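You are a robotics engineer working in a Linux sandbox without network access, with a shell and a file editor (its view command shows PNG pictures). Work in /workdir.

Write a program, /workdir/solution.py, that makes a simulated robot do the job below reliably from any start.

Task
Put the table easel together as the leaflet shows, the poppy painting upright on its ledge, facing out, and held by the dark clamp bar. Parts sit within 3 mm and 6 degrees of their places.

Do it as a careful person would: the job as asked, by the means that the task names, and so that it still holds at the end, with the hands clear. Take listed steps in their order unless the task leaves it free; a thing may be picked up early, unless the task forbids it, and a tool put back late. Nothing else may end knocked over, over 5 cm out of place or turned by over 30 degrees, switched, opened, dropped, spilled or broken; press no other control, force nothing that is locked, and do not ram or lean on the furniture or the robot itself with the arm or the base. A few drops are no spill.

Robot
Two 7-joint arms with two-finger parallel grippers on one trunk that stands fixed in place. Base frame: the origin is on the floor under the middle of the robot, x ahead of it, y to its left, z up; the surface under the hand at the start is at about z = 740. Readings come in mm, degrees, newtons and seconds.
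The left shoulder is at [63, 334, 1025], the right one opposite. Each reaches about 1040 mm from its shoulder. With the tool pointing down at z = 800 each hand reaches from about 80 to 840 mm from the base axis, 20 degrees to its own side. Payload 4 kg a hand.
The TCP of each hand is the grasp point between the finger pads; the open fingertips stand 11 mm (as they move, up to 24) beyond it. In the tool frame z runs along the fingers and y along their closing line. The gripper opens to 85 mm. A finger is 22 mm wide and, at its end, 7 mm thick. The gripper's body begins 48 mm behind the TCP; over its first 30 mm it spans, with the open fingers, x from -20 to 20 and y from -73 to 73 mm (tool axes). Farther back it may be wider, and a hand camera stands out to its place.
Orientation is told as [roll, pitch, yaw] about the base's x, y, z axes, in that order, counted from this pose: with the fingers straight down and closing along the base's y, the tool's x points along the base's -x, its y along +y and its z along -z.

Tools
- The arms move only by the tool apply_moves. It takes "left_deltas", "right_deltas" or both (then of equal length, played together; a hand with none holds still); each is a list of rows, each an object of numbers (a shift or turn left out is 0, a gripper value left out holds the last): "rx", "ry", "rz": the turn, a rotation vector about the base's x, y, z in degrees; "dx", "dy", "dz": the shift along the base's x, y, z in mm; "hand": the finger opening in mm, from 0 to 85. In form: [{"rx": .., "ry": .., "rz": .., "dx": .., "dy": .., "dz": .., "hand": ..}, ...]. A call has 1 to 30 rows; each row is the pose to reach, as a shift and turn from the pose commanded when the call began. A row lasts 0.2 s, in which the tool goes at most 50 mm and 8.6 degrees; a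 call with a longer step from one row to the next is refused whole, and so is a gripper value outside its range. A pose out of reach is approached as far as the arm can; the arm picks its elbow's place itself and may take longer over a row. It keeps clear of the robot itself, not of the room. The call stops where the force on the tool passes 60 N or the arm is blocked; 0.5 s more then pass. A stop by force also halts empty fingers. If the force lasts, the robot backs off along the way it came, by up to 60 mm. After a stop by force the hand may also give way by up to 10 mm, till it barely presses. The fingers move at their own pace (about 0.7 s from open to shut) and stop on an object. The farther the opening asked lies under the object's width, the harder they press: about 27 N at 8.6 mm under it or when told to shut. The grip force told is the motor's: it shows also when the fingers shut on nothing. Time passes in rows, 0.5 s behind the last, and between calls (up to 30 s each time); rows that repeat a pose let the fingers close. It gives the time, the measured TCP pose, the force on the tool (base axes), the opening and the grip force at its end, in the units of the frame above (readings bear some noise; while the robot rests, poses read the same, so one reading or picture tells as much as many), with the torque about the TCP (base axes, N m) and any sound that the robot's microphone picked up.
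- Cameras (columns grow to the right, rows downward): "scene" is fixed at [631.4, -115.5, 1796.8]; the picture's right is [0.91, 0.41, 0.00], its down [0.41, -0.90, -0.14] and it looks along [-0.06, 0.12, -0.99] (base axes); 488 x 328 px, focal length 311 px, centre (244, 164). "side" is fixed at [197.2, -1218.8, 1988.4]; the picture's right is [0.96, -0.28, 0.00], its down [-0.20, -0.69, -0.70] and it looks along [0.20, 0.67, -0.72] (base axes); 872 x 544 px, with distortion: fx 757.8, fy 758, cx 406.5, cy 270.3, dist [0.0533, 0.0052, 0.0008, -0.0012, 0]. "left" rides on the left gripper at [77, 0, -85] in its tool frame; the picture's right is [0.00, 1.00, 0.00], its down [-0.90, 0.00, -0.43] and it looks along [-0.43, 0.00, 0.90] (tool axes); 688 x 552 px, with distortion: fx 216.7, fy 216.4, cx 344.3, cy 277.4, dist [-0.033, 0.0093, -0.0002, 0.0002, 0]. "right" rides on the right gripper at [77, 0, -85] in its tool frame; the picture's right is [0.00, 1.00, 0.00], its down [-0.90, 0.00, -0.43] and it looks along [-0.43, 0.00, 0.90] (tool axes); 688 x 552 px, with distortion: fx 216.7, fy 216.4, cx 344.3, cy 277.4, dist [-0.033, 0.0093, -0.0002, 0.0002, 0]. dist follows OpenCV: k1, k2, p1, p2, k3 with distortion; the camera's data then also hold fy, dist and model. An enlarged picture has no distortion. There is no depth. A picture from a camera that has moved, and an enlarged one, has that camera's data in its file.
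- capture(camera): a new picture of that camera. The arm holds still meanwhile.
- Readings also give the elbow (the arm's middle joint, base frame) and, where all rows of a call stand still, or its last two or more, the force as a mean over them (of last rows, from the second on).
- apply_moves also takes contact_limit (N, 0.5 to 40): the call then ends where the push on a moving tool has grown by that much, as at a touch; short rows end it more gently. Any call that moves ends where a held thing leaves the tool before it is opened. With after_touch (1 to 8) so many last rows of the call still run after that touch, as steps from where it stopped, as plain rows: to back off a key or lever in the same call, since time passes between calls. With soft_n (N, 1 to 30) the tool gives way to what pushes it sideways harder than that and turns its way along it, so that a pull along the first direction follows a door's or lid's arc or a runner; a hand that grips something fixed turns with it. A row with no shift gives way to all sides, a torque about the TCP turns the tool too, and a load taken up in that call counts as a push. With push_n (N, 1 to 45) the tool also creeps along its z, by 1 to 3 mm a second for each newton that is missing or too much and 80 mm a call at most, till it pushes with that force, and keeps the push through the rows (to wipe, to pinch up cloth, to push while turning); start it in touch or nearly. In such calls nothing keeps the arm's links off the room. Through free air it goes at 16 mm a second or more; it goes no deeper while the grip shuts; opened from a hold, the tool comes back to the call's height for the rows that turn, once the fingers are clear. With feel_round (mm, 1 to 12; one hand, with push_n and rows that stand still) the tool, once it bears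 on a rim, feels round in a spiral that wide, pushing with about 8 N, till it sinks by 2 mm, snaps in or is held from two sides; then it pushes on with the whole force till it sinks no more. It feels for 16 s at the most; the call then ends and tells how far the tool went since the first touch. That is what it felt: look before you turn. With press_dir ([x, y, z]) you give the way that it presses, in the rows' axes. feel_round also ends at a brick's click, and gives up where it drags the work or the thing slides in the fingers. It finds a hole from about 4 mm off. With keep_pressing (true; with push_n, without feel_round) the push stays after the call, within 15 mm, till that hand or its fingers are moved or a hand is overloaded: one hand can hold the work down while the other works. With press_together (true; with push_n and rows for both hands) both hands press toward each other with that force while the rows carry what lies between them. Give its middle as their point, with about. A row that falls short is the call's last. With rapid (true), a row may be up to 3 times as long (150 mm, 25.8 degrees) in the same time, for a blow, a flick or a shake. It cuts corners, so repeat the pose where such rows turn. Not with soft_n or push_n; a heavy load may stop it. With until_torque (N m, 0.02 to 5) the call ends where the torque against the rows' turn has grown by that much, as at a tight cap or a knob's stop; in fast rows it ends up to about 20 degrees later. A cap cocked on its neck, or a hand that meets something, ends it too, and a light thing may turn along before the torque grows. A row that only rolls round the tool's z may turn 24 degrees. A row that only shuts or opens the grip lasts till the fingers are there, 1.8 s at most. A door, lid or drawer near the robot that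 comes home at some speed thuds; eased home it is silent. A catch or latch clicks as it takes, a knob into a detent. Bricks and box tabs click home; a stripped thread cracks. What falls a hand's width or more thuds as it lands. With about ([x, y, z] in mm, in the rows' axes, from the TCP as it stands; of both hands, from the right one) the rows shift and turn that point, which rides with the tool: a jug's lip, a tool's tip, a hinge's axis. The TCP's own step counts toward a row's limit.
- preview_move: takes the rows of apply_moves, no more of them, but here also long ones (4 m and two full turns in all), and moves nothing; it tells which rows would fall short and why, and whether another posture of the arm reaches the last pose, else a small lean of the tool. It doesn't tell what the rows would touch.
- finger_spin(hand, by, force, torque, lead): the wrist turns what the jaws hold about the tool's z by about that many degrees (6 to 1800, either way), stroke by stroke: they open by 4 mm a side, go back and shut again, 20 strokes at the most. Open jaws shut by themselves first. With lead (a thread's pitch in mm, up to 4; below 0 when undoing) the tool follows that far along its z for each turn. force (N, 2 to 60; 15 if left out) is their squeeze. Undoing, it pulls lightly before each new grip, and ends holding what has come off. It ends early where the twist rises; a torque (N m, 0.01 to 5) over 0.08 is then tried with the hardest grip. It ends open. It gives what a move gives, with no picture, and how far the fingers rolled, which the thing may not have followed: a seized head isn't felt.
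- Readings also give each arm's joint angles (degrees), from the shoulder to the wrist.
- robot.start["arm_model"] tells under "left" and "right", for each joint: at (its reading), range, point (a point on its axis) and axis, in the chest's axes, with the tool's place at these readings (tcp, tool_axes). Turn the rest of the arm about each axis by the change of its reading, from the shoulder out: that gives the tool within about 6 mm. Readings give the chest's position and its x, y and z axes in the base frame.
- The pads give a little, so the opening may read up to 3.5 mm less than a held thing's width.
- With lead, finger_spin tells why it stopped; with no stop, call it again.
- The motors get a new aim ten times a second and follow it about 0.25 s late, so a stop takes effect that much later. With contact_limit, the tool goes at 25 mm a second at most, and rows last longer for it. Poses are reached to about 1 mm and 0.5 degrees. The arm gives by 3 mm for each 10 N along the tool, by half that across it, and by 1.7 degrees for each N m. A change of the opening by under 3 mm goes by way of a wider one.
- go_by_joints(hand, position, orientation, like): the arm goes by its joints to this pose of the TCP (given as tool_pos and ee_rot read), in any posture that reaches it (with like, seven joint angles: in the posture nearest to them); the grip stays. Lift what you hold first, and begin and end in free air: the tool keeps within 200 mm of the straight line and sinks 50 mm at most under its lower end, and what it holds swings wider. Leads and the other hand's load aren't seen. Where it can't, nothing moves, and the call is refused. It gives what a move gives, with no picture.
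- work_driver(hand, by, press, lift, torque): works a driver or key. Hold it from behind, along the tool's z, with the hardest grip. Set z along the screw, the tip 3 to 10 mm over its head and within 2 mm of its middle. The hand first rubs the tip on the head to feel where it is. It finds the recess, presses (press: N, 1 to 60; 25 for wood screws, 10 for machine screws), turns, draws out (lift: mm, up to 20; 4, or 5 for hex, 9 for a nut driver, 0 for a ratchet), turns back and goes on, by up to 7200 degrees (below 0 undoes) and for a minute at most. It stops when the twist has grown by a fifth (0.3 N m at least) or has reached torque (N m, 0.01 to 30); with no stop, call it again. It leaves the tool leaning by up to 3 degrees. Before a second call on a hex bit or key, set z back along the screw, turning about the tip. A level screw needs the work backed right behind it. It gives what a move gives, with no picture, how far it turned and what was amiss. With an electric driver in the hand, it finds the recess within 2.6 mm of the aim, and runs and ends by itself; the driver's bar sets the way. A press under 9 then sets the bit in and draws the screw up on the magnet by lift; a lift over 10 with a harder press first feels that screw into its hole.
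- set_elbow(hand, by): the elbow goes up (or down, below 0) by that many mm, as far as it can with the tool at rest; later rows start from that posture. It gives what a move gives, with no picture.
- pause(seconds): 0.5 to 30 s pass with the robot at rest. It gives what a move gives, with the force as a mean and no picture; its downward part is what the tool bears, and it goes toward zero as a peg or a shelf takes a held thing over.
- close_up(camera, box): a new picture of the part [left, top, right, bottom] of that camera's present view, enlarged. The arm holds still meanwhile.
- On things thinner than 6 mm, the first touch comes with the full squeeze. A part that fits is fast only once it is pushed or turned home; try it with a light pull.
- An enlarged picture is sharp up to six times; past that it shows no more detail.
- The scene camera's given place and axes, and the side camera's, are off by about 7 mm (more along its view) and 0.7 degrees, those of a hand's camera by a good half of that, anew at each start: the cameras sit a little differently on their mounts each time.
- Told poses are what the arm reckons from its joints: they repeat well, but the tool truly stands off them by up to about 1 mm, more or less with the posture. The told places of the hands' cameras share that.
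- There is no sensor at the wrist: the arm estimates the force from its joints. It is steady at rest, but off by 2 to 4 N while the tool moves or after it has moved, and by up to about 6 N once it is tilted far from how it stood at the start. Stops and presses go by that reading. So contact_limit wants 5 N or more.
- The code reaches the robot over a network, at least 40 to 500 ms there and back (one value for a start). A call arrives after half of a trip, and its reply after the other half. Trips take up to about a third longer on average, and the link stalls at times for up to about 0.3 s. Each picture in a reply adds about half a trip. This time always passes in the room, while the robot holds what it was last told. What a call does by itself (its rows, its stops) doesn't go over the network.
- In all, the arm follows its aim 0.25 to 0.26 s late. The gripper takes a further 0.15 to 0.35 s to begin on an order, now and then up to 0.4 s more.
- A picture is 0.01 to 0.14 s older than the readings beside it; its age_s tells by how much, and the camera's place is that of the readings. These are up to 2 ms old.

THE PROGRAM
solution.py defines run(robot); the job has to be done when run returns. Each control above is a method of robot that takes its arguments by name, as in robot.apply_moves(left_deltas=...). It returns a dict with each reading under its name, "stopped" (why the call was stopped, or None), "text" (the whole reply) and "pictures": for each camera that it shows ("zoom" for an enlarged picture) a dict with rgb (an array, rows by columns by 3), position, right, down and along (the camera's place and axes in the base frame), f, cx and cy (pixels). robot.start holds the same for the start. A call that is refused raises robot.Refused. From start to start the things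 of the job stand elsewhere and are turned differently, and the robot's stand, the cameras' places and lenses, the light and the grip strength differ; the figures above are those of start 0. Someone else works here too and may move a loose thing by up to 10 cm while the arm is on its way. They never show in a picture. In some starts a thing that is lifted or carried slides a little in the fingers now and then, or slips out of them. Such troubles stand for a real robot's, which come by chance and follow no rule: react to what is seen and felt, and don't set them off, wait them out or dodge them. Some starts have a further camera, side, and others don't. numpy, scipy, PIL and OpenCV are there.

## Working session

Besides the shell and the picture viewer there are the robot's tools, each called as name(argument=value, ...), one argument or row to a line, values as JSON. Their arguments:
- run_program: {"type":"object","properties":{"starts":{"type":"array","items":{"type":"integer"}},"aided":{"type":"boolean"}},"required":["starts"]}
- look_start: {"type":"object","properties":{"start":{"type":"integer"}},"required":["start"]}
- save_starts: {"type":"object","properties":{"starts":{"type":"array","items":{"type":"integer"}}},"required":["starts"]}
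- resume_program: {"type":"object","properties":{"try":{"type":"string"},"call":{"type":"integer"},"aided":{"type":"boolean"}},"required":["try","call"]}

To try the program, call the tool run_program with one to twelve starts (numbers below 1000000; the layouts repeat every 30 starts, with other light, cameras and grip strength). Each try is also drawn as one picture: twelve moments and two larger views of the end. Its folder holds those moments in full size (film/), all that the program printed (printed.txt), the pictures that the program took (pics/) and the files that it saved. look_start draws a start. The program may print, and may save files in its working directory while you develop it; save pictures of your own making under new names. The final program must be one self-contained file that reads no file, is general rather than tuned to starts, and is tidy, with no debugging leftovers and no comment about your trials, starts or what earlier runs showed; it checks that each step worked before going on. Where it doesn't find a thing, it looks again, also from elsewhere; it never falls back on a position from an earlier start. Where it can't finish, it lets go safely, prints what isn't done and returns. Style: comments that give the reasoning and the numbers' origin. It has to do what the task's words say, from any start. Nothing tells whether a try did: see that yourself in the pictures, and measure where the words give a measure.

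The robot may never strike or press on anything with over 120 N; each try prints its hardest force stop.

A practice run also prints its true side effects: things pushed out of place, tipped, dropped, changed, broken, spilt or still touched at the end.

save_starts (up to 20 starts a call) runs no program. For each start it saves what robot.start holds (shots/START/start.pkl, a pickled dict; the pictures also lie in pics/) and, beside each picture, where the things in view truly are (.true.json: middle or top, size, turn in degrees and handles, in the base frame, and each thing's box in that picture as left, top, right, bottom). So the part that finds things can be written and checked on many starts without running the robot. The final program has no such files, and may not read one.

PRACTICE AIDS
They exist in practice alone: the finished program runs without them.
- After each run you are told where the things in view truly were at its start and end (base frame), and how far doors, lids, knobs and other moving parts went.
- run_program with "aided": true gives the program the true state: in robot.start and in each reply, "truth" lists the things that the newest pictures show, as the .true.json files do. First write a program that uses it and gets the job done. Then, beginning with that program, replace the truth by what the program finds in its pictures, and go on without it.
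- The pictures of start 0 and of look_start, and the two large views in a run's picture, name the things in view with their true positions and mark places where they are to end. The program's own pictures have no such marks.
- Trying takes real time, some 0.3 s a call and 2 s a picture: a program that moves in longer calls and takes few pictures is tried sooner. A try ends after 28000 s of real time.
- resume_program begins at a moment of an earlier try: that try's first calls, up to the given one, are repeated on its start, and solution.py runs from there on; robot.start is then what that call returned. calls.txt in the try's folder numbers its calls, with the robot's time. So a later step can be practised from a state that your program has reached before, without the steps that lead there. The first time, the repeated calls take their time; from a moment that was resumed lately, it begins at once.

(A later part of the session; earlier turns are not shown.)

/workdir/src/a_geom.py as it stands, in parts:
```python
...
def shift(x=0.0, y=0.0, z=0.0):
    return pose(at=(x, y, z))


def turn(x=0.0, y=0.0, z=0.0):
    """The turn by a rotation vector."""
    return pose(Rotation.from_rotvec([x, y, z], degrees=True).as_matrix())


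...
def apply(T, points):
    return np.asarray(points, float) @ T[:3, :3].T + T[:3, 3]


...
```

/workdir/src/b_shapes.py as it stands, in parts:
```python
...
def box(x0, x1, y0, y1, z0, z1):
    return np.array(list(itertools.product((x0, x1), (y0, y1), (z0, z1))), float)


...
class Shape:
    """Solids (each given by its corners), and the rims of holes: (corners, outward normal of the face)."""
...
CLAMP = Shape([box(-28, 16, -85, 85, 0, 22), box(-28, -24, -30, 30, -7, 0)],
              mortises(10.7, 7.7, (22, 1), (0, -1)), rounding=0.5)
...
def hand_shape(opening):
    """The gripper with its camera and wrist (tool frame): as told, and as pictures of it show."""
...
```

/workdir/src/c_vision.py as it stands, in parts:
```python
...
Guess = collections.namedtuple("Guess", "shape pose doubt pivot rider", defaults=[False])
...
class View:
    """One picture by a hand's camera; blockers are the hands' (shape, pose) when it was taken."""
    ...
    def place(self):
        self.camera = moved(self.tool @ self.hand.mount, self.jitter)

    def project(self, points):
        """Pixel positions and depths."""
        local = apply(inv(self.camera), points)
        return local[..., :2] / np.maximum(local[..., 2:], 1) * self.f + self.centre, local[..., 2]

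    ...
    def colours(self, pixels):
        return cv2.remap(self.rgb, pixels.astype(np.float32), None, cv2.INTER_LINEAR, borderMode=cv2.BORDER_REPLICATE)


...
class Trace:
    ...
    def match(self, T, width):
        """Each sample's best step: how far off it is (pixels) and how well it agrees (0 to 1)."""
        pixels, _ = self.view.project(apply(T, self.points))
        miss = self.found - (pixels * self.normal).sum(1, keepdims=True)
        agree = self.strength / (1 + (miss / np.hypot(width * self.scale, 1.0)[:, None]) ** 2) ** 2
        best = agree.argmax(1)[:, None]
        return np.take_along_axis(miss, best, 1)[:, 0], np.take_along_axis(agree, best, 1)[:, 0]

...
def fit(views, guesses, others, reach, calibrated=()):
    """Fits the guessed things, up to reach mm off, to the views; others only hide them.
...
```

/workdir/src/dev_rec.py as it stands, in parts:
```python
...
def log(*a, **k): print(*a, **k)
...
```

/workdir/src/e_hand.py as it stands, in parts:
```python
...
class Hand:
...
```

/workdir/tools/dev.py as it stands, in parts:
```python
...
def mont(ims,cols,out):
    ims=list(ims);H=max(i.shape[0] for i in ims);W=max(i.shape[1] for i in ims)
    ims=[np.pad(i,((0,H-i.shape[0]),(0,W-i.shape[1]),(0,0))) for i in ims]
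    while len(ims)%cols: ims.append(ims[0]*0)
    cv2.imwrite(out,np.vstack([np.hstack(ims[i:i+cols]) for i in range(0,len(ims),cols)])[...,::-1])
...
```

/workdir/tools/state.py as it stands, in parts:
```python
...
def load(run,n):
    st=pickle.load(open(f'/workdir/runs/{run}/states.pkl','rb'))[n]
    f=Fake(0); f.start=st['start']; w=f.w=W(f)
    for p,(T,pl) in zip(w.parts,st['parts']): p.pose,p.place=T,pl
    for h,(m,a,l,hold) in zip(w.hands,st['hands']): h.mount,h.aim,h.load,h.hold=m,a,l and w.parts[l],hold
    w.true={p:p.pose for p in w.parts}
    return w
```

```bash
cd /workdir && grep -v '^   #' runs/042_start21/dev.txt | awk '/gremlin drops clamp/{f=1} f' | cut -c1-210 | head -70; cat tools/replay.py; cat tools/pics.py
```

```text
The gremlin drops clamp bar 0.68 [ 496.  136. 1073.]
The clamp bar: it slipped out of the fingers.
board [469.3   15.41 748.44] 0.93 503
   cand clamp bar [560.49 261.44 760.78] 0.95 528 -2.9
   cand clamp bar [560.4  261.41 761.07] 0.62 572 -2.5
   cand clamp bar [545.52 262.72 757.35] 0.39 525 -3.8
   cand clamp bar [702.53  50.11 746.72] 0.27 578 -20.5
found clamp bar [560.49 261.44 760.78] [ 1.08  1.08 86.9 ] (0.95, 528) err [-0.51 -0.56 -1.22]
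review base [474.75  14.01 767.63] [-0.57  0.47 -0.14] (0.99, 232) err [-0.25  0.01  0.63]
review top rail [ 447.1  -205.31  760.79] [ 3.67 -0.08 10.04] (0.0, 0) err [ 0.1  -0.31 -0.21]
CHECKPOINT 465 cpu 234
grasp clamp bar 5 10 2
pick clamp bar [561.08 261.68 757.63] [-0.27  0.08 86.48] (1.0, 268) err [ 0.08 -0.32 -4.37]
  moved [ 1.1  -0.4   0.    0.05 -0.03 -0.04] base [475.68  13.4  767.45] [ 0.05 -0.03 -0.17] (0.9, 392) err [ 0.68 -0.6   0.45]
  moved [ 1.26 -0.32  0.3  -0.01 -0.56 -0.59] post [474.74  73.53 881.73] [-0.01 -0.56 -0.73] (0.96, 258) err [ 0.74 -1.47  0.73]
  moved [ 1.18 -0.38  0.18  0.16 -0.66 -0.66] post [474.15 -46.92 881.61] [ 0.16 -0.66 -0.8 ] (0.98, 185) err [ 0.15 -0.92  0.61]
  moved [ 0.05 -0.03 -0.03 -0.02 -0.    0.01] clamp bar [ 465.92   13.58 1046.52] [-0.08 -0.25 -0.97] (0.97, 385) err [-0.08 -0.42 -6.48]
  rel [-1.73  0.26 85.38 -0.13 -0.22 -0.63]
  moved [-0.01  0.11  0.01  0.03 -0.03 -0.03] base [475.66  13.5  767.45] [ 0.08 -0.07 -0.2 ] (0.9, 367) err [ 0.66 -0.5   0.45]
  moved [ 0.11  0.18  0.19 -0.02 -0.53 -0.83] post [474.72  73.55 881.68] [ 0.03 -0.56 -1.  ] (0.94, 230) err [ 0.72 -1.45  0.68]
  moved [ 0.07  0.13  0.31  0.12 -0.62 -0.61] post [474.1  -46.82 881.69] [ 0.17 -0.66 -0.78] (0.98, 167) err [ 0.1  -0.82  0.69]
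  moved [ 0.03 -0.03 -0.01 -0.02  0.02  0.  ] clamp bar [ 467.35   12.86 1024.  ] [-0.04 -0.1  -0.52] (0.96, 480) err [ 0.35 -0.14 -6.  ]
  rel [-0.28 -0.45 62.83 -0.12 -0.03 -0.17]
  peck 0 [0. 0. 0.] [ 0.15 -0.04 -4.51  0.38  0.37 -0.12]
  peck 0 [0. 0. 0.] [ 0.7   0.62 -1.12  0.68 -0.43  0.36]
  peck 1 [0. 0. 0.] [ 0.36 -0.62 -1.23  0.58 -0.33  0.36]
  moved [ 0.09 -0.03  0.01  0.05 -0.03 -0.04] base [475.74  13.46 767.47] [ 0.13 -0.1  -0.24] (0.89, 326) err [ 0.74 -0.54  0.47]
  moved [ 0.23  0.02  0.2   0.04 -0.48 -0.91] post [474.88  73.28 881.72] [ 0.12 -0.55 -1.12] (0.96, 193) err [ 0.88 -1.72  0.72]
  moved [ 0.15 -0.04  0.35  0.15 -0.57 -0.45] post [474.18 -47.03 881.72] [ 0.23 -0.63 -0.66] (0.97, 133) err [ 0.18 -1.03  0.72]
  moved [ 0.03 -0.07 -0.04 -0.03  0.02  0.  ] clamp bar [ 467.5    12.8  1004.66] [-0.11 -0.29 -0.19] (0.98, 563) err [ 0.5  -0.2  -6.34]
  rel [-0.25 -0.15 43.47 -0.24 -0.19  0.19]
  peck 2 [0. 0. 0.] [ 0.31  0.29 -0.84  0.06 -0.09  0.12]
  peck 3 [-0.  -0.7 -0. ] [-0.34 -0.38 -0.92  0.16 -0.19  0.02]
  peck 4 [0.  0.7 0. ] [ 0.36  1.13 -1.02  0.16 -0.19  0.12]
  peck 5 [-0.  -1.4 -0. ] [ 0.21 -1.45 -0.53 -0.24 -0.09  0.02]
  peck 6 [0.  1.4 0. ] [-0.76  0.84 -4.87 -0.94  0.31  0.02]
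  moved [-0.04  0.17  0.   -0.04 -0.02  0.1 ] base [475.7   13.64 767.47] [ 0.09 -0.11 -0.14] (0.96, 235) err [ 0.7  -0.36  0.47]
  moved [-0.1   0.19 -0.12 -0.04 -0.36 -0.78] post [474.88  73.48 881.48] [ 0.09 -0.46 -1.02] (0.95, 124) err [ 0.88 -0.52  0.48]
  moved [ 0.22  0.3   0.25 -0.09 -0.66 -0.15] post [474.04 -46.29 881.57] [ 0.04 -0.75 -0.39] (0.97, 181) err [ 0.04 -0.29  0.57]
  moved [ 0.04 -0.13  0.22 -0.04 -0.05  0.01] clamp bar [467.36  14.1  960.85] [-0.24  0.21 -0.23] (0.94, 416) err [ 0.36  0.1  -6.15]
  rel [-0.36  0.53 -0.19 -0.33  0.32  0.35]
  moved [-0.13 -0.26  0.01 -0.06 -0.01  0.08] base [475.56  13.4  767.48] [ 0.03 -0.12 -0.06] (0.92, 390) err [ 0.56 -0.6   0.48]
  moved [-0.2  -0.1   0.04 -0.29 -0.52 -0.17] post [474.25  74.03 881.59] [-0.2  -0.63 -0.31] (0.94, 134) err [0.25 0.03 0.59]
  moved [ 0.08 -0.22  0.27 -0.04 -0.66 -0.33] post [473.93 -46.65 881.63] [ 0.05 -0.77 -0.47] (0.91, 155) err [-0.07 -0.65  0.63]
  moved [-0.01 -0.04  0.1  -0.06  0.08  0.03] clamp bar [466.83  13.71 960.65] [ 0.    1.45 -0.18] (0.91, 455) err [-0.17 -0.29 -6.35]
INSPECT clamp bar 512 (array([-0.58, -0.1 , -0.6 , -0.02,  1.56,  0.06]), np.True_)
CHECKPOINT 512 cpu 243
grasp top rail 5 10 0
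pick top rail [ 447.34 -204.99  761.6 ] [ 4.23 -0.04 10.38] (1.0, 208) err [0.34 0.01 0.6 ]
The gremlin drops top rail 0.03 [ 448. -205.  822.]
The top rail: it slipped out of the fingers.
board [469.78  15.77 748.44] 0.94 703
   cand top rail [ 447.12 -204.61  761.85] 0.96 440 0.1
   cand top rail [ 447.12 -204.61  761.85] 0.96 440 0.1
   cand top rail [ 450.11 -219.67  761.14] 0.45 426 -2.9
   cand top rail [ 450.11 -219.67  761.14] 0.45 426 -2.9
found top rail [ 447.12 -204.61  761.85] [   1.9     6.61 -168.63] (0.96, 440) err [0.12 0.39 0.85]
review base [475.34  14.75 767.12] [ 0.46  0.2  -0.03] (0.93, 159) err [0.34 0.75 0.12]
CHECKPOINT 534 cpu 251
grasp top rail 5 10 2
pick top rail [ 447.49 -204.6   761.77] [ 4.55 -1.18 11.31] (1.0, 208) err [0.49 0.4  0.77]
  moved [-0.43 -0.36 -0.01  0.    0.   -0.02] base [474.85  14.55 767.43] [ 0.    0.   -0.05] (0.98, 455) err [-0.15  0.55  0.43]
  moved [-0.4  -0.32 -0.07 -0.02 -0.03 -0.07] post [474.84  74.64 881.37] [-0.02 -0.03 -0.1 ] (0.93, 78) err [0.84 0.64 0.37]
  moved [-0.49 -0.46  0.19  0.16 -0.72 -0.49] post [473.15 -45.9  881.62] [ 0.16 -0.72 -0.51] (0.95, 72) err [-0.85  0.1   0.62]
  moved [-0.12  0.07  0.2  -0.05  0.06  0.03] top rail [ 472.6    15.51 1047.48] [ 0.17  0.54 -0.13] (1.0, 327) err [-0.4   0.51  0.48]
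  rel [-0.74  1.28 47.99  0.17  0.54  1.3 ]
  moved [ 0.05  0.13 -0.02  0.01  0.02  0.02] base [474.91  14.67 767.41] [ 0.02  0.03 -0.03] (0.95, 421) err [-0.09  0.67  0.41]
  moved [0.06 0.12 0.09 0.03 0.48 0.19] post [476.05  74.59 881.52] [0.03 0.49 0.14] (0.98, 66) err [2.05 0.59 0.52]
  moved [ 0.04  0.07  0.03  0.12 -0.8  -0.24] post [473.05 -45.66 881.45] [ 0.13 -0.8  -0.29] (0.93, 72) err [-0.95  0.34  0.45]
  moved [-0.08 -0.    0.26 -0.04  0.02  0.02] top rail [ 473.67   13.88 1023.27] [-0.4   0.34 -1.72] (0.99, 541) err [-0.33 -0.12  0.27]
# replay.py runprefix [from=call] [tags...]: replays a logged run offline with the present sources; draws the tagged fits to v/
import sys
args=sys.argv[1:]
exec(open('/workdir/tools/dev.py').read())
folder=(glob.glob(f'/workdir/runs/{args[0]}') or glob.glob(f'/workdir/runs/{args[0]}*'))[0]
if 'own' in args:
    exec(open(folder+'/solution.py').read()); RESUME=STOP=None
for f in glob.glob('/workdir/v/r_*.png'): os.remove(f)
def draw(tag):
    if not any(tag.startswith(a) or a=='all' for a in args[1:]): return
    views,guesses,others,sightings,H,cams,jit=DEV.last
    ims=[]
    for v,c in zip(views,cams):
        old=v.camera; v.camera=c
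        ims.append(overlay(v,[(g.shape,s.pose) for g,s in zip(guesses,sightings)],others,1,f'{DEV.rec.n} {tag}'))
        v.camera=old
    mont(ims,2 if len(ims)!=3 else 3,f'/workdir/v/r_{DEV.rec.n:03d}_{tag}.png')
DEV.draw=draw
LOG=pickle.load(open(folder+'/log.pkl','rb'))
for a in args:
    if a.startswith('from='):
        states=pickle.load(open(folder+'/states.pkl','rb'))
        n=max(k for k in states if k<=int(a[5:])); k=LOG['state']['n'] if LOG['state'] else 0; i=1
        while k<n: k+=not isinstance(LOG['calls'][i][2],str); i+=1
        LOG=dict(calls=[('start',{},states[n]['start'])]+LOG['calls'][i:],state=states[n])
class Off:
    offline=LOG
    class Refused(Exception): pass
if os.environ.get("PATCH"): exec(open(os.environ["PATCH"]).read())
run(Off())
# pics.py RUN from to [cols]: montage of the zoom pictures
import sys,glob,cv2,numpy as np
a,b=int(sys.argv[2]),int(sys.argv[3]); cols=int(sys.argv[4]) if len(sys.argv)>4 else 6
fs=[f for f in sorted(glob.glob(f'/workdir/runs/{sys.argv[1]}/pics/*_zoom.png')) if a<=int(f.split('/')[-1].split('_')[0])<=b]
W=1380//cols; ims=[]
for f in fs:
    im=cv2.resize(cv2.imread(f),(W,int(W*.8)),interpolation=cv2.INTER_AREA); cv2.putText(im,f.split('/')[-1].split('_')[0],(3,16),0,.55,(0,255,255),2); ims.append(im)
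while len(ims)%cols: ims.append(ims[0]*0)
cv2.imwrite(f'/workdir/v/p_{sys.argv[1]}.png',np.vstack([np.hstack(ims[i:i+cols]) for i in range(0,len(ims),cols)]))
```

```bash
cd /workdir && grep -v '^   #' runs/042_start22/dev.txt | awk '/gremlin drops clamp/{f=1} f' | cut -c1-210 | head -70
```

```text
The gremlin drops clamp bar 0.44 [ 559.  188. 1076.]
The clamp bar: it slipped out of the fingers.
board [470.95  14.88 747.59] 0.9 618
   cand clamp bar [659.48 204.74 753.13] 0.73 578 -1.3
   cand clamp bar [658.74 204.25 749.19] 0.52 554 -6.0
   cand clamp bar [658.72 220.57 747.99] 0.53 574 -11.7
   cand clamp bar [655.62 220.97 752.84] 0.42 554 -10.8
   cand clamp bar [659.48 204.74 753.13] 0.73 578 -1.3
   cand clamp bar [658.31 204.19 747.86] 0.55 547 -4.9
   cand clamp bar [657.64 220.66 752.13] 0.54 567 -11.0
   cand clamp bar [664.35 171.93 748.12] 0.4 554 -5.0
   cand clamp bar [777.71 145.69 770.23] 0.23 312 2.3
   cand clamp bar [774.27 141.43 758.71] 0.37 305 -10.6
   cand clamp bar [654.1  200.62 763.54] 0.41 485 -12.7
   cand clamp bar [678.67  35.68 777.62] 0.29 275 -3.3
   cand clamp bar [677.6   87.36 778.02] 0.32 442 8.6
   cand clamp bar [701.37  64.51 760.92] 0.46 290 -9.1
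   cand clamp bar [476.27 210.04 780.73] 0.4 446 -2.8
   cand clamp bar [651.79 196.67 772.44] 0.41 471 -2.3
   cand clamp bar [478.47 206.95 766.83] 0.33 269 -10.1
   cand clamp bar [451.87 206.96 768.25] 0.31 276 -10.1
   cand clamp bar [478.58 206.97 766.11] 0.32 262 -10.1
   cand clamp bar [435.63 205.6  759.39] 0.14 255 -24.0
   cand clamp bar [478.47 206.95 766.83] 0.33 269 -10.1
   cand clamp bar [451.87 206.96 768.25] 0.31 276 -10.1
   cand clamp bar [478.58 206.97 766.11] 0.32 262 -10.1
   cand clamp bar [442.36 202.1  769.33] 0.15 279 -11.0
   cand clamp bar [674.38 139.94 839.67] 0.24 470 13.9
   cand clamp bar [664.53  88.55 814.58] 0.29 555 -10.6
   cand clamp bar [670.97  69.33 814.29] 0.19 464 -11.3
   cand clamp bar [626.9   93.45 823.39] 0.31 472 -3.9
   cand clamp bar [701.56  72.52 808.52] 0.33 528 -17.7
   cand clamp bar [683.23  83.1  822.43] 0.34 489 -3.4
   cand clamp bar [679.54 104.16 835.26] 0.29 557 9.8
   cand clamp bar [681.89  92.1  838.75] 0.34 464 12.2
   cand clamp bar [621.53 174.13 830.52] 0.22 326 -3.1
   cand clamp bar [653.76 141.41 868.34] 0.37 496 30.0
   cand clamp bar [645.09  86.88 824.54] 0.21 508 -2.9
   cand clamp bar [636.46  91.92 824.49] 0.28 483 -2.2
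   cand clamp bar [689.27  88.69 827.22] 0.31 432 0.5
   cand clamp bar [680.78  83.84 821.46] 0.35 472 -4.9
   cand clamp bar [629.94 181.04 819.86] 0.23 405 -6.1
   cand clamp bar [678.44  89.25 833.14] 0.39 420 6.7
found clamp bar NOT FOUND
review base [475.82  13.   766.41] [-1.08  0.42 -0.4 ] (0.91, 179) err [ 0.82 -1.   -0.59]
review top rail [ 429.99 -234.4   762.43] [ 0.1  -0.09  0.05] (0.0, 0) err [-1.01  0.6  -0.57]
board [470.71  14.85 747.59] 0.98 1359
   cand clamp bar [ 699.89 -118.72  755.48] 0.43 575 -3.0
   cand clamp bar [ 700.48 -179.13  748.62] 0.46 552 -5.6
   cand clamp bar [ 704.71 -118.05  743.68] 0.41 572 -13.4
   cand clamp bar [ 699.46 -107.18  754.88] 0.44 554 -6.8
   cand clamp bar [659.68 205.16 752.63] 0.83 582 -2.4
   cand clamp bar [657.45 220.75 748.94] 0.4 571 -6.9
   cand clamp bar [656.89 221.51 749.56] 0.38 547 -6.8
   cand clamp bar [242.03 299.04 787.87] 0.23 585 30.0
   cand clamp bar [ 703.23 -118.27  746.77] 0.44 563 -11.8
   cand clamp bar [ 700.47 -118.04  756.77] 0.46 581 -4.2
   cand clamp bar [ 700.62 -179.59  747.25] 0.48 557 -8.7
   cand clamp bar [ 693.32 -174.96  768.23] 0.39 552 4.4
   cand clamp bar [659.68 205.16 752.63] 0.83 582 -2.4
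   cand clamp bar [662.54 205.18 752.89] 0.52 563 0.6
   cand clamp bar [237.44 317.01 779.09] 0.27 563 27.5
   cand clamp bar [237.7  300.01 779.56] 0.28 563 28.2
   cand clamp bar [ 698.84 -186.42  762.28] 0.42 584 -3.9
   cand clamp bar [ 690.78 -172.68  771.93] 0.44 547 0.3
   cand clamp bar [ 698.68 -119.16  762.86] 0.4 586 -3.5
   cand clamp bar [ 691.4  -185.34  763.61] 0.4 638 -0.4
   cand clamp bar [216.73 316.98 749.44] 0.38 496 -14.5
   cand clamp bar [216.12 332.73 748.43] 0.36 498 -16.7
   cand clamp bar [230.85 334.22 772.55] 0.24 636 10.0
```

```bash
cd /workdir && export OMP_NUM_THREADS=1 && timeout 400 python3 tools/replay.py 042_start21 from=465 pick measure > /tmp/o.txt 2>&1; tail -3 /tmp/o.txt; ls v/r_*; cat tools/dev.py
```

```text
The top rail: the right arm fell short.
replay differs at 526: apply_moves / preview_move
cpu 9 real 8
v/r_468_pick.png
v/r_480_measure.png
v/r_484_measure.png
v/r_493_measure.png
v/r_508_measure.png
v/r_512_measure.png
v/r_518_pick.png
import pickle,time,sys,json,glob
for _f in sorted(glob.glob('/workdir/src/[a-z]_*.py')): exec(compile(open(_f).read().replace(*(('dist > 5 or angle > 3','dist > 50') if 'lax' in sys.argv else ('',''))),_f,'exec'))
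if 'run' not in globals(): run=None
RESUME=STOP=None
exec(open('/workdir/src/dev_rec.py').read())
def overlay(view,things,others=[],k=1,tag=''):
    im=cv2.resize(view.rgb.clip(0,255).astype(np.uint8),None,fx=k,fy=k,interpolation=cv2.INTER_CUBIC)
    for i,(s,T) in enumerate(things):
        w,p,o=visible_edges(view,s,T,others+things[:i]+things[i+1:])
        px=(view.project(apply(T,p))[0]+.5)*k-.5
        for q,oo in zip(px,o): cv2.circle(im,tuple(np.round(q*16).astype(int)),12,(0,255,0) if oo else (255,0,255),-1,cv2.LINE_AA,4)
    cv2.putText(im,tag,(5,18),0,.6,(0,255,255),2)
    return im
def mont(ims,cols,out):
    ims=list(ims);H=max(i.shape[0] for i in ims);W=max(i.shape[1] for i in ims)
    ims=[np.pad(i,((0,H-i.shape[0]),(0,W-i.shape[1]),(0,0))) for i in ims]
    while len(ims)%cols: ims.append(ims[0]*0)
    cv2.imwrite(out,np.vstack([np.hstack(ims[i:i+cols]) for i in range(0,len(ims),cols)])[...,::-1])
def truth(s):
    th={}
    for f in sorted(glob.glob(f'/workdir/shots/{s%30}/pics/*.true.json')):
        for t in json.load(open(f))['things']: th[(t['name'],tuple(t['centre']))]=t
    return list(th.values())
```

View /workdir/v/r_480_measure.png

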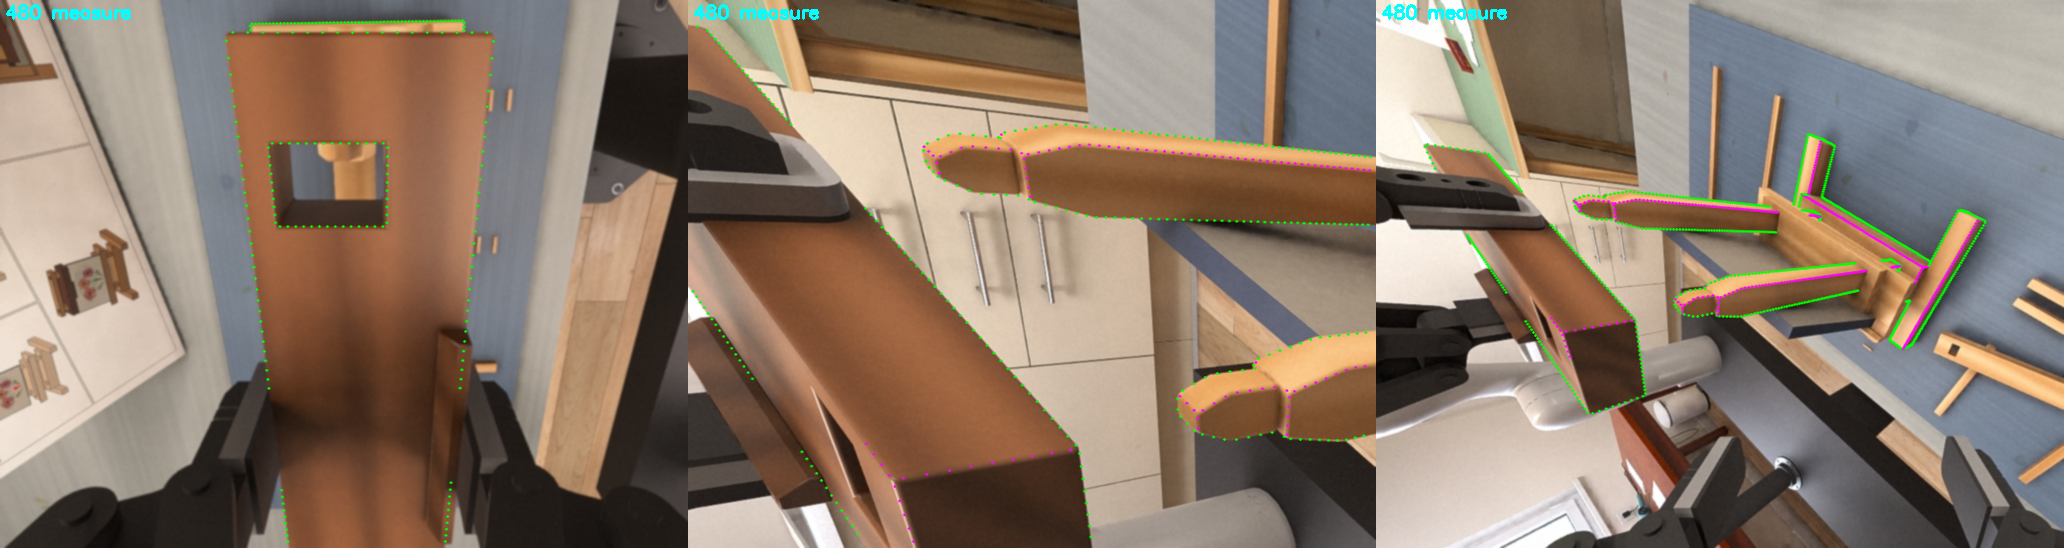

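View /workdir/v/r_468_pick.png

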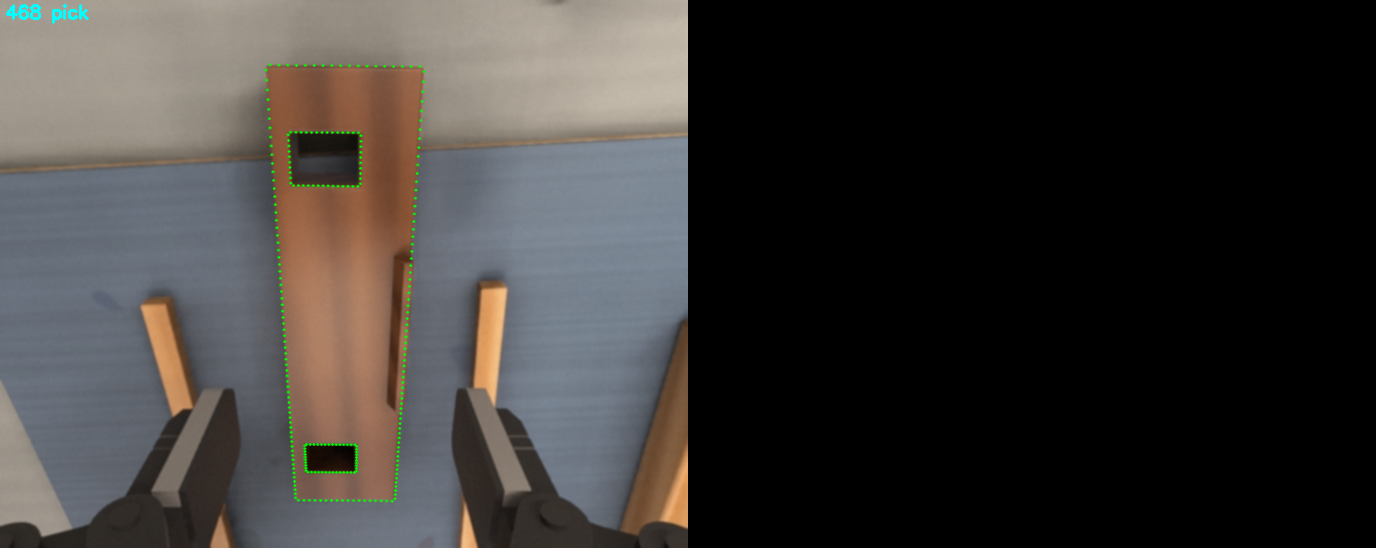

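```bash
cd /workdir && ls runs | wc -l && ls runs/*/log.pkl | wc -l && cat > tools/tab.py <<'EOF'
import sys,re,os
exec(open('/workdir/tools/dev.py').read())
TAB_=Shape([box(-28,-24,-30,30,-7,0)],rounding=0.5,spacing=1.2)
BAR_=Shape([box(-28,16,-85,85,0,22)])
FLIP=shift(z=11)@turn(x=180)@shift(z=-11)
out=[]
for folder in sorted(glob.glob('/workdir/runs/0[234]*')):
    if not os.path.exists(folder+'/log.pkl'): continue
    txt=open(folder+'/dev.txt').read().splitlines()
    ev=[];n=None
    for l in txt:
        m=re.match(r'\s+#(\d+) ',l)
        if m: n=int(m[1])
        m=re.match(r'(pick|  moved \[.*?\]) clamp bar \[(.*?)\] \[(.*?)\] \((.*?),',l)
        if m and n:
            c,r=(np.array(m[i].split(),float) for i in (2,3))
            T=shift(*c)@turn(*r)@shift(*-CLAMP.middle)
            ev.append((n,m[1][:4].strip(),T,float(m[4])))
    if not ev: continue
    LOG=pickle.load(open(folder+'/log.pkl','rb')); states=pickle.load(open(folder+'/states.pkl','rb'))
    if not states: continue
    st=states[max(states)]
    readings=dict(LOG['calls'][0][2]); 
    hands=[Hand(None,readings,'right'),Hand(None,readings,'left')]
    for h,s in zip(hands,st['hands']): h.mount=s[0]
    k=LOG['state']['n'] if LOG['state'] else 0
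    views={};last=k
    for name,kw,r in LOG['calls'][1:]:
        if isinstance(r,str): continue
        k+=1
        if name=='close_up':
            if any(e[0]==last for e in ev):
                h=hands[kw['camera']=='left']
                v=View(r['pictures']['zoom'],h,[(e.shape,e.at) for e in hands]); views.setdefault(last,[]).append(v)
        elif 'clock' in r: readings.update(r); last=k
    seenm=0
    for n,kind,T,sup in ev:
        if n not in views: continue
        if kind=='mo':
            seenm+=1
            if seenm>1: continue
        else: seenm=0
        for v in views[n]: v.rgb=v.rgb.astype(np.uint8); v.hand.robot=None; v.hand.readings=v.hand.readings
        out.append((folder[-11:],n,kind,T,sup,[(v.rgb,v.f,v.centre,v.size,v.tool,v.hand.mount,v.blockers and [(int(round(2*min(abs(s.solids[0][:,1])))),P) for s,P in v.blockers]) for v in views[n]]))
    print(folder,len(out),flush=True)
pickle.dump(out,open('/tmp/tab.pkl','wb'))
EOF
OMP_NUM_THREADS=1 timeout 560 python3 tools/tab.py | tail -3
```

```text
130
112
/workdir/runs/042_start21 117
/workdir/runs/042_start22 120
/workdir/runs/042_start23 123
```

```bash
cd /workdir && cat > tools/tab2.py <<'EOF'
import sys,types
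exec(open('/workdir/tools/dev.py').read())
TAB_=Shape([box(-28,-24,-30,30,-7,0)],rounding=0.5,spacing=1.2)
BAR_=Shape([box(-28,16,-85,85,0,22)])
FLIP=shift(z=11)@turn(x=180)@shift(z=-11)
D=pickle.load(open('/tmp/tab.pkl','rb'))
def mk(t):
    v=View.__new__(View); rgb,v.f,v.centre,v.size,v.tool,m,b=t
    v.rgb=rgb.astype(np.float32); v.hand=type('H',(),dict(mount=m))(); v.blockers=[(hand_shape(o),P) for o,P in b]; v.jitter=np.zeros(6); v.place(); return v
for name,n,kind,T,sup,vs in D:
    views=[mk(t) for t in vs]
    r=[]
    for P in (T,T@FLIP):
        s=fit(views,[Guess(TAB_,P,[0.2]*6,TAB_.middle)],[(BAR_,T)],1)[0]
        r.append((round(float(s.support),2),int(s.samples)))
    print(name,n,kind,sup,round(T[2,2],1),r)
EOF
OMP_NUM_THREADS=1 python3 tools/tab2.py > /tmp/o.txt; grep pick /tmp/o.txt; grep ' mo ' /tmp/o.txt
```

```text
/026_start2 264 pick 1.0 1.0 [(0.0, 0), (0.42, 118)]
/027_start0 616 pick 1.0 1.0 [(0.0, 0), (0.4, 118)]
/027_start0 688 pick 0.95 1.0 [(0.0, 0), (0.42, 118)]
/027_start0 722 pick 0.94 1.0 [(0.0, 0), (0.45, 118)]
/027_start0 834 pick 0.96 1.0 [(0.0, 0), (0.4, 118)]
/027_start1 265 pick 1.0 1.0 [(0.0, 0), (0.42, 118)]
/027_start3 287 pick 1.0 1.0 [(0.0, 0), (0.42, 118)]
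/027_start3 384 pick 0.97 1.0 [(0.0, 0), (0.42, 118)]
/027_start3 413 pick 0.95 1.0 [(0.0, 0), (0.42, 118)]
/027_start4 274 pick 1.0 1.0 [(0.0, 0), (0.42, 118)]
/027_start8 275 pick 1.0 1.0 [(0.0, 0), (0.42, 118)]
/027_start8 359 pick 1.0 1.0 [(0.0, 0), (0.42, 118)]
030_start10 269 pick 1.0 1.0 [(0.0, 0), (0.42, 118)]
030_start12 267 pick 1.0 1.0 [(0.0, 0), (0.42, 118)]
/030_start5 281 pick 1.0 1.0 [(0.0, 0), (0.42, 118)]
/030_start6 270 pick 1.0 1.0 [(0.0, 0), (0.42, 118)]
/030_start7 269 pick 1.0 1.0 [(0.0, 0), (0.4, 118)]
031_start15 372 pick 1.0 1.0 [(0.0, 0), (0.42, 118)]
031_start17 311 pick 1.0 1.0 [(0.0, 0), (0.42, 118)]
031_start18 267 pick 1.0 1.0 [(0.0, 0), (0.42, 118)]
031_start19 272 pick 1.0 1.0 [(0.0, 0), (0.42, 118)]
031_start20 276 pick 1.0 1.0 [(0.0, 0), (0.42, 118)]
031_start20 289 pick 1.0 1.0 [(0.0, 0), (0.42, 118)]
031_start21 270 pick 1.0 1.0 [(0.0, 0), (0.4, 118)]
031_start22 396 pick 1.0 1.0 [(0.0, 0), (0.42, 118)]
034_start16 324 pick 1.0 1.0 [(0.0, 0), (0.4, 118)]
034_start17 287 pick 1.0 1.0 [(0.0, 0), (0.42, 118)]
034_start23 271 pick 1.0 1.0 [(0.0, 0), (0.42, 118)]
034_start24 292 pick 1.0 1.0 [(0.0, 0), (0.42, 118)]
034_start25 276 pick 1.0 1.0 [(0.0, 0), (0.42, 118)]
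034_start27 295 pick 1.0 1.0 [(0.0, 0), (0.42, 118)]
034_start28 268 pick 1.0 1.0 [(0.0, 0), (0.42, 118)]
034_start29 271 pick 1.0 1.0 [(0.0, 0), (0.42, 118)]
035_start18 330 pick 0.99 1.0 [(0.0, 0), (0.42, 118)]
035_start26 336 pick 1.0 1.0 [(0.0, 0), (0.42, 118)]
035_start32 305 pick 1.0 1.0 [(0.0, 0), (0.42, 118)]
035_start34 291 pick 1.0 1.0 [(0.0, 0), (0.4, 118)]
035_start35 276 pick 1.0 1.0 [(0.0, 0), (0.42, 118)]
035_start38 270 pick 0.25 1.0 [(0.0, 0), (0.52, 88)]
035_start38 279 pick 1.0 1.0 [(0.0, 0), (0.42, 118)]
035_start39 272 pick 1.0 1.0 [(0.0, 0), (0.42, 118)]
035_start39 326 pick 0.98 0.0 [(1.0, 59), (0.0, 61)]
035_start39 350 pick 0.99 -0.0 [(0.0, 0), (0.08, 118)]
035_start39 373 pick 0.94 1.0 [(0.0, 0), (0.42, 118)]
035_start39 393 pick 0.99 1.0 [(0.0, 0), (0.42, 118)]
035_start41 276 pick 1.0 1.0 [(0.0, 0), (0.42, 118)]
035_start42 269 pick 1.0 1.0 [(0.0, 0), (0.42, 118)]
035_start43 275 pick 1.0 1.0 [(0.0, 0), (0.4, 118)]
035_start53 271 pick 1.0 1.0 [(0.0, 0), (0.42, 118)]
035_start54 291 pick 1.0 1.0 [(0.0, 0), (0.42, 118)]
042_start13 411 pick 1.0 1.0 [(0.0, 0), (0.4, 118)]
042_start13 430 pick 1.0 1.0 [(0.0, 0), (0.4, 118)]
042_start14 399 pick 1.0 1.0 [(0.0, 0), (0.42, 118)]
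042_start14 418 pick 1.0 1.0 [(0.0, 0), (0.42, 118)]
042_start15 447 pick 1.0 1.0 [(0.0, 0), (0.45, 118)]
042_start15 466 pick 1.0 1.0 [(0.0, 0), (0.42, 118)]
042_start18 394 pick 1.0 1.0 [(0.0, 0), (0.42, 118)]
042_start18 413 pick 1.0 1.0 [(0.0, 0), (0.42, 118)]
042_start18 428 pick 1.0 1.0 [(0.0, 0), (0.42, 118)]
042_start19 459 pick 1.0 1.0 [(0.0, 0), (0.42, 118)]
042_start19 476 pick 1.0 1.0 [(0.0, 0), (0.42, 118)]
042_start20 447 pick 1.0 1.0 [(0.0, 0), (0.42, 118)]
042_start20 464 pick 1.0 1.0 [(0.0, 0), (0.42, 118)]
042_start20 479 pick 1.0 1.0 [(0.0, 0), (0.42, 118)]
042_start21 447 pick 1.0 1.0 [(0.0, 0), (0.4, 118)]
042_start21 467 pick 1.0 1.0 [(0.0, 0), (0.62, 118)]
042_start22 452 pick 1.0 1.0 [(0.0, 0), (0.42, 118)]
042_start22 488 pick 0.95 1.0 [(0.0, 0), (0.66, 118)]
042_start23 406 pick 1.0 1.0 [(0.0, 0), (0.42, 118)]
042_start23 426 pick 1.0 1.0 [(0.0, 0), (0.42, 118)]
/026_start2 274 mo 0.99 1.0 [(0.99, 64), (0.22, 169)]
/027_start0 627 mo 1.0 1.0 [(1.0, 126), (0.67, 205)]
/027_start0 694 mo 0.99 1.0 [(1.0, 124), (0.28, 225)]
/027_start0 728 mo 0.96 1.0 [(0.9, 44), (0.37, 246)]
/027_start0 840 mo 0.96 1.0 [(1.0, 124), (0.26, 218)]
/027_start1 274 mo 0.99 1.0 [(0.97, 118), (0.49, 175)]
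/027_start3 296 mo 1.0 1.0 [(0.0, 0), (0.58, 265)]
/027_start3 390 mo 0.91 1.0 [(0.0, 0), (0.23, 279)]
/027_start3 419 mo 0.88 1.0 [(1.0, 41), (0.23, 230)]
/027_start4 283 mo 0.99 1.0 [(1.0, 130), (0.64, 214)]
/027_start8 285 mo 0.99 1.0 [(1.0, 128), (0.54, 200)]
/027_start8 365 mo 1.0 1.0 [(1.0, 70), (0.35, 218)]
030_start10 279 mo 1.0 1.0 [(0.0, 0), (0.5, 272)]
030_start12 277 mo 0.98 1.0 [(1.0, 130), (0.58, 179)]
/030_start5 290 mo 0.98 1.0 [(0.89, 122), (0.31, 132)]
/030_start6 280 mo 1.0 1.0 [(0.0, 0), (0.56, 270)]
/030_start7 279 mo 0.99 1.0 [(1.0, 128), (0.45, 245)]
031_start15 382 mo 0.97 1.0 [(0.0, 0), (0.35, 264)]
031_start17 322 mo 0.99 1.0 [(0.98, 128), (0.61, 158)]
031_start18 277 mo 1.0 1.0 [(1.0, 130), (0.58, 179)]
031_start19 283 mo 1.0 1.0 [(1.0, 126), (0.55, 177)]
031_start20 299 mo 0.99 1.0 [(0.97, 130), (0.63, 211)]
031_start21 281 mo 1.0 1.0 [(0.0, 0), (0.57, 251)]
031_start22 406 mo 1.0 1.0 [(0.0, 0), (0.41, 258)]
034_start16 334 mo 0.99 1.0 [(0.0, 0), (0.41, 263)]
034_start17 297 mo 0.99 1.0 [(0.94, 122), (0.27, 151)]
034_start23 282 mo 0.99 1.0 [(1.0, 128), (0.44, 219)]
034_start24 302 mo 0.98 1.0 [(0.9, 128), (0.32, 106)]
034_start25 286 mo 0.99 1.0 [(0.0, 0), (0.39, 274)]
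034_start27 306 mo 0.99 1.0 [(0.98, 128), (0.71, 186)]
034_start28 277 mo 1.0 1.0 [(0.0, 0), (0.45, 258)]
034_start29 281 mo 1.0 1.0 [(0.0, 0), (0.45, 261)]
035_start18 340 mo 1.0 1.0 [(1.0, 128), (0.35, 194)]
035_start26 347 mo 1.0 1.0 [(1.0, 130), (0.29, 196)]
035_start32 315 mo 0.99 1.0 [(0.0, 0), (0.41, 264)]
035_start34 301 mo 1.0 1.0 [(1.0, 126), (0.67, 207)]
035_start35 285 mo 0.99 1.0 [(0.96, 120), (0.32, 184)]
035_start38 289 mo 1.0 1.0 [(1.0, 130), (0.35, 207)]
035_start39 402 mo 0.99 1.0 [(1.0, 126), (0.56, 231)]
035_start41 287 mo 0.98 1.0 [(0.99, 128), (0.54, 194)]
035_start42 279 mo 0.96 1.0 [(0.85, 130), (0.37, 159)]
035_start43 285 mo 0.99 1.0 [(1.0, 128), (0.68, 221)]
035_start53 281 mo 1.0 1.0 [(1.0, 128), (0.47, 242)]
035_start54 302 mo 0.97 1.0 [(0.98, 128), (0.68, 166)]
042_start13 441 mo 1.0 1.0 [(1.0, 130), (0.56, 198)]
042_start14 429 mo 0.99 1.0 [(1.0, 130), (0.33, 188)]
042_start15 476 mo 1.0 1.0 [(1.0, 126), (0.46, 104)]
042_start18 438 mo 0.98 1.0 [(1.0, 130), (0.45, 239)]
042_start19 487 mo 0.99 1.0 [(1.0, 128), (0.32, 211)]
042_start20 489 mo 0.99 1.0 [(0.93, 118), (0.45, 175)]
042_start21 477 mo 0.97 1.0 [(0.0, 0), (0.82, 273)]
042_start22 497 mo 0.99 1.0 [(0.0, 0), (0.82, 269)]
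042_start23 436 mo 0.98 1.0 [(1.0, 128), (0.45, 232)]
```

```bash
cd /workdir && cat > tools/tab3.py <<'EOF'
exec(open('/workdir/tools/tab2.py').read().split('for name,n')[0])
ims=[]
for name,n,kind,T,sup,vs in D:
    if kind!='pick' or T[2,2]<.7 or sup<.68: continue
    view=mk(vs[0])
    y,x=np.meshgrid(np.arange(-48,48.1,.25),np.arange(-30,-16,.25))
    im=view.colours(view.project(apply(T,np.dstack([x,y,np.full(y.shape,22)])))[0]).astype(np.uint8)
    y,x=np.meshgrid(np.arange(-40,41),np.arange(-26.5,-24,.5))
    rgb=view.colours(view.project(apply(T,np.dstack([x,y,np.full(y.shape,22)])))[0]).mean(0)
    st=np.linalg.norm(rgb[2:]-rgb[:-2],axis=1)/(rgb[1:-1].mean(1)+60)
    a,b=st[:20].max(),st[-20:].max()
    print(name,n,round(a,3),round(b,3),round(float(st[20:-20].max()),3))
    cv2.putText(im,f'{name} {n} {a:.2f} {b:.2f}',(3,50),0,.4,(0,255,255),1); ims.append(im)
mont(ims,4,'/workdir/v/m.png')
EOF
OMP_NUM_THREADS=1 python3 tools/tab3.py | awk '{print $3+$4, $0}' | sort -n | tail -12
```

```text
0.075 042_start20 447 0.042 0.033 0.027
0.077 034_start16 324 0.036 0.041 0.041
0.08 035_start54 291 0.039 0.041 0.077
0.081 /027_start3 287 0.032 0.049 0.035
0.081 031_start19 272 0.04 0.041 0.038
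0.083 /030_start5 281 0.037 0.046 0.024
0.085 035_start41 276 0.037 0.048 0.038
0.085 042_start19 459 0.037 0.048 0.027
0.093 042_start15 447 0.045 0.048 0.048
0.107 034_start27 295 0.04 0.067 0.058
0.636 042_start21 467 0.341 0.295 0.074
0.725 042_start22 488 0.515 0.21 0.101
```

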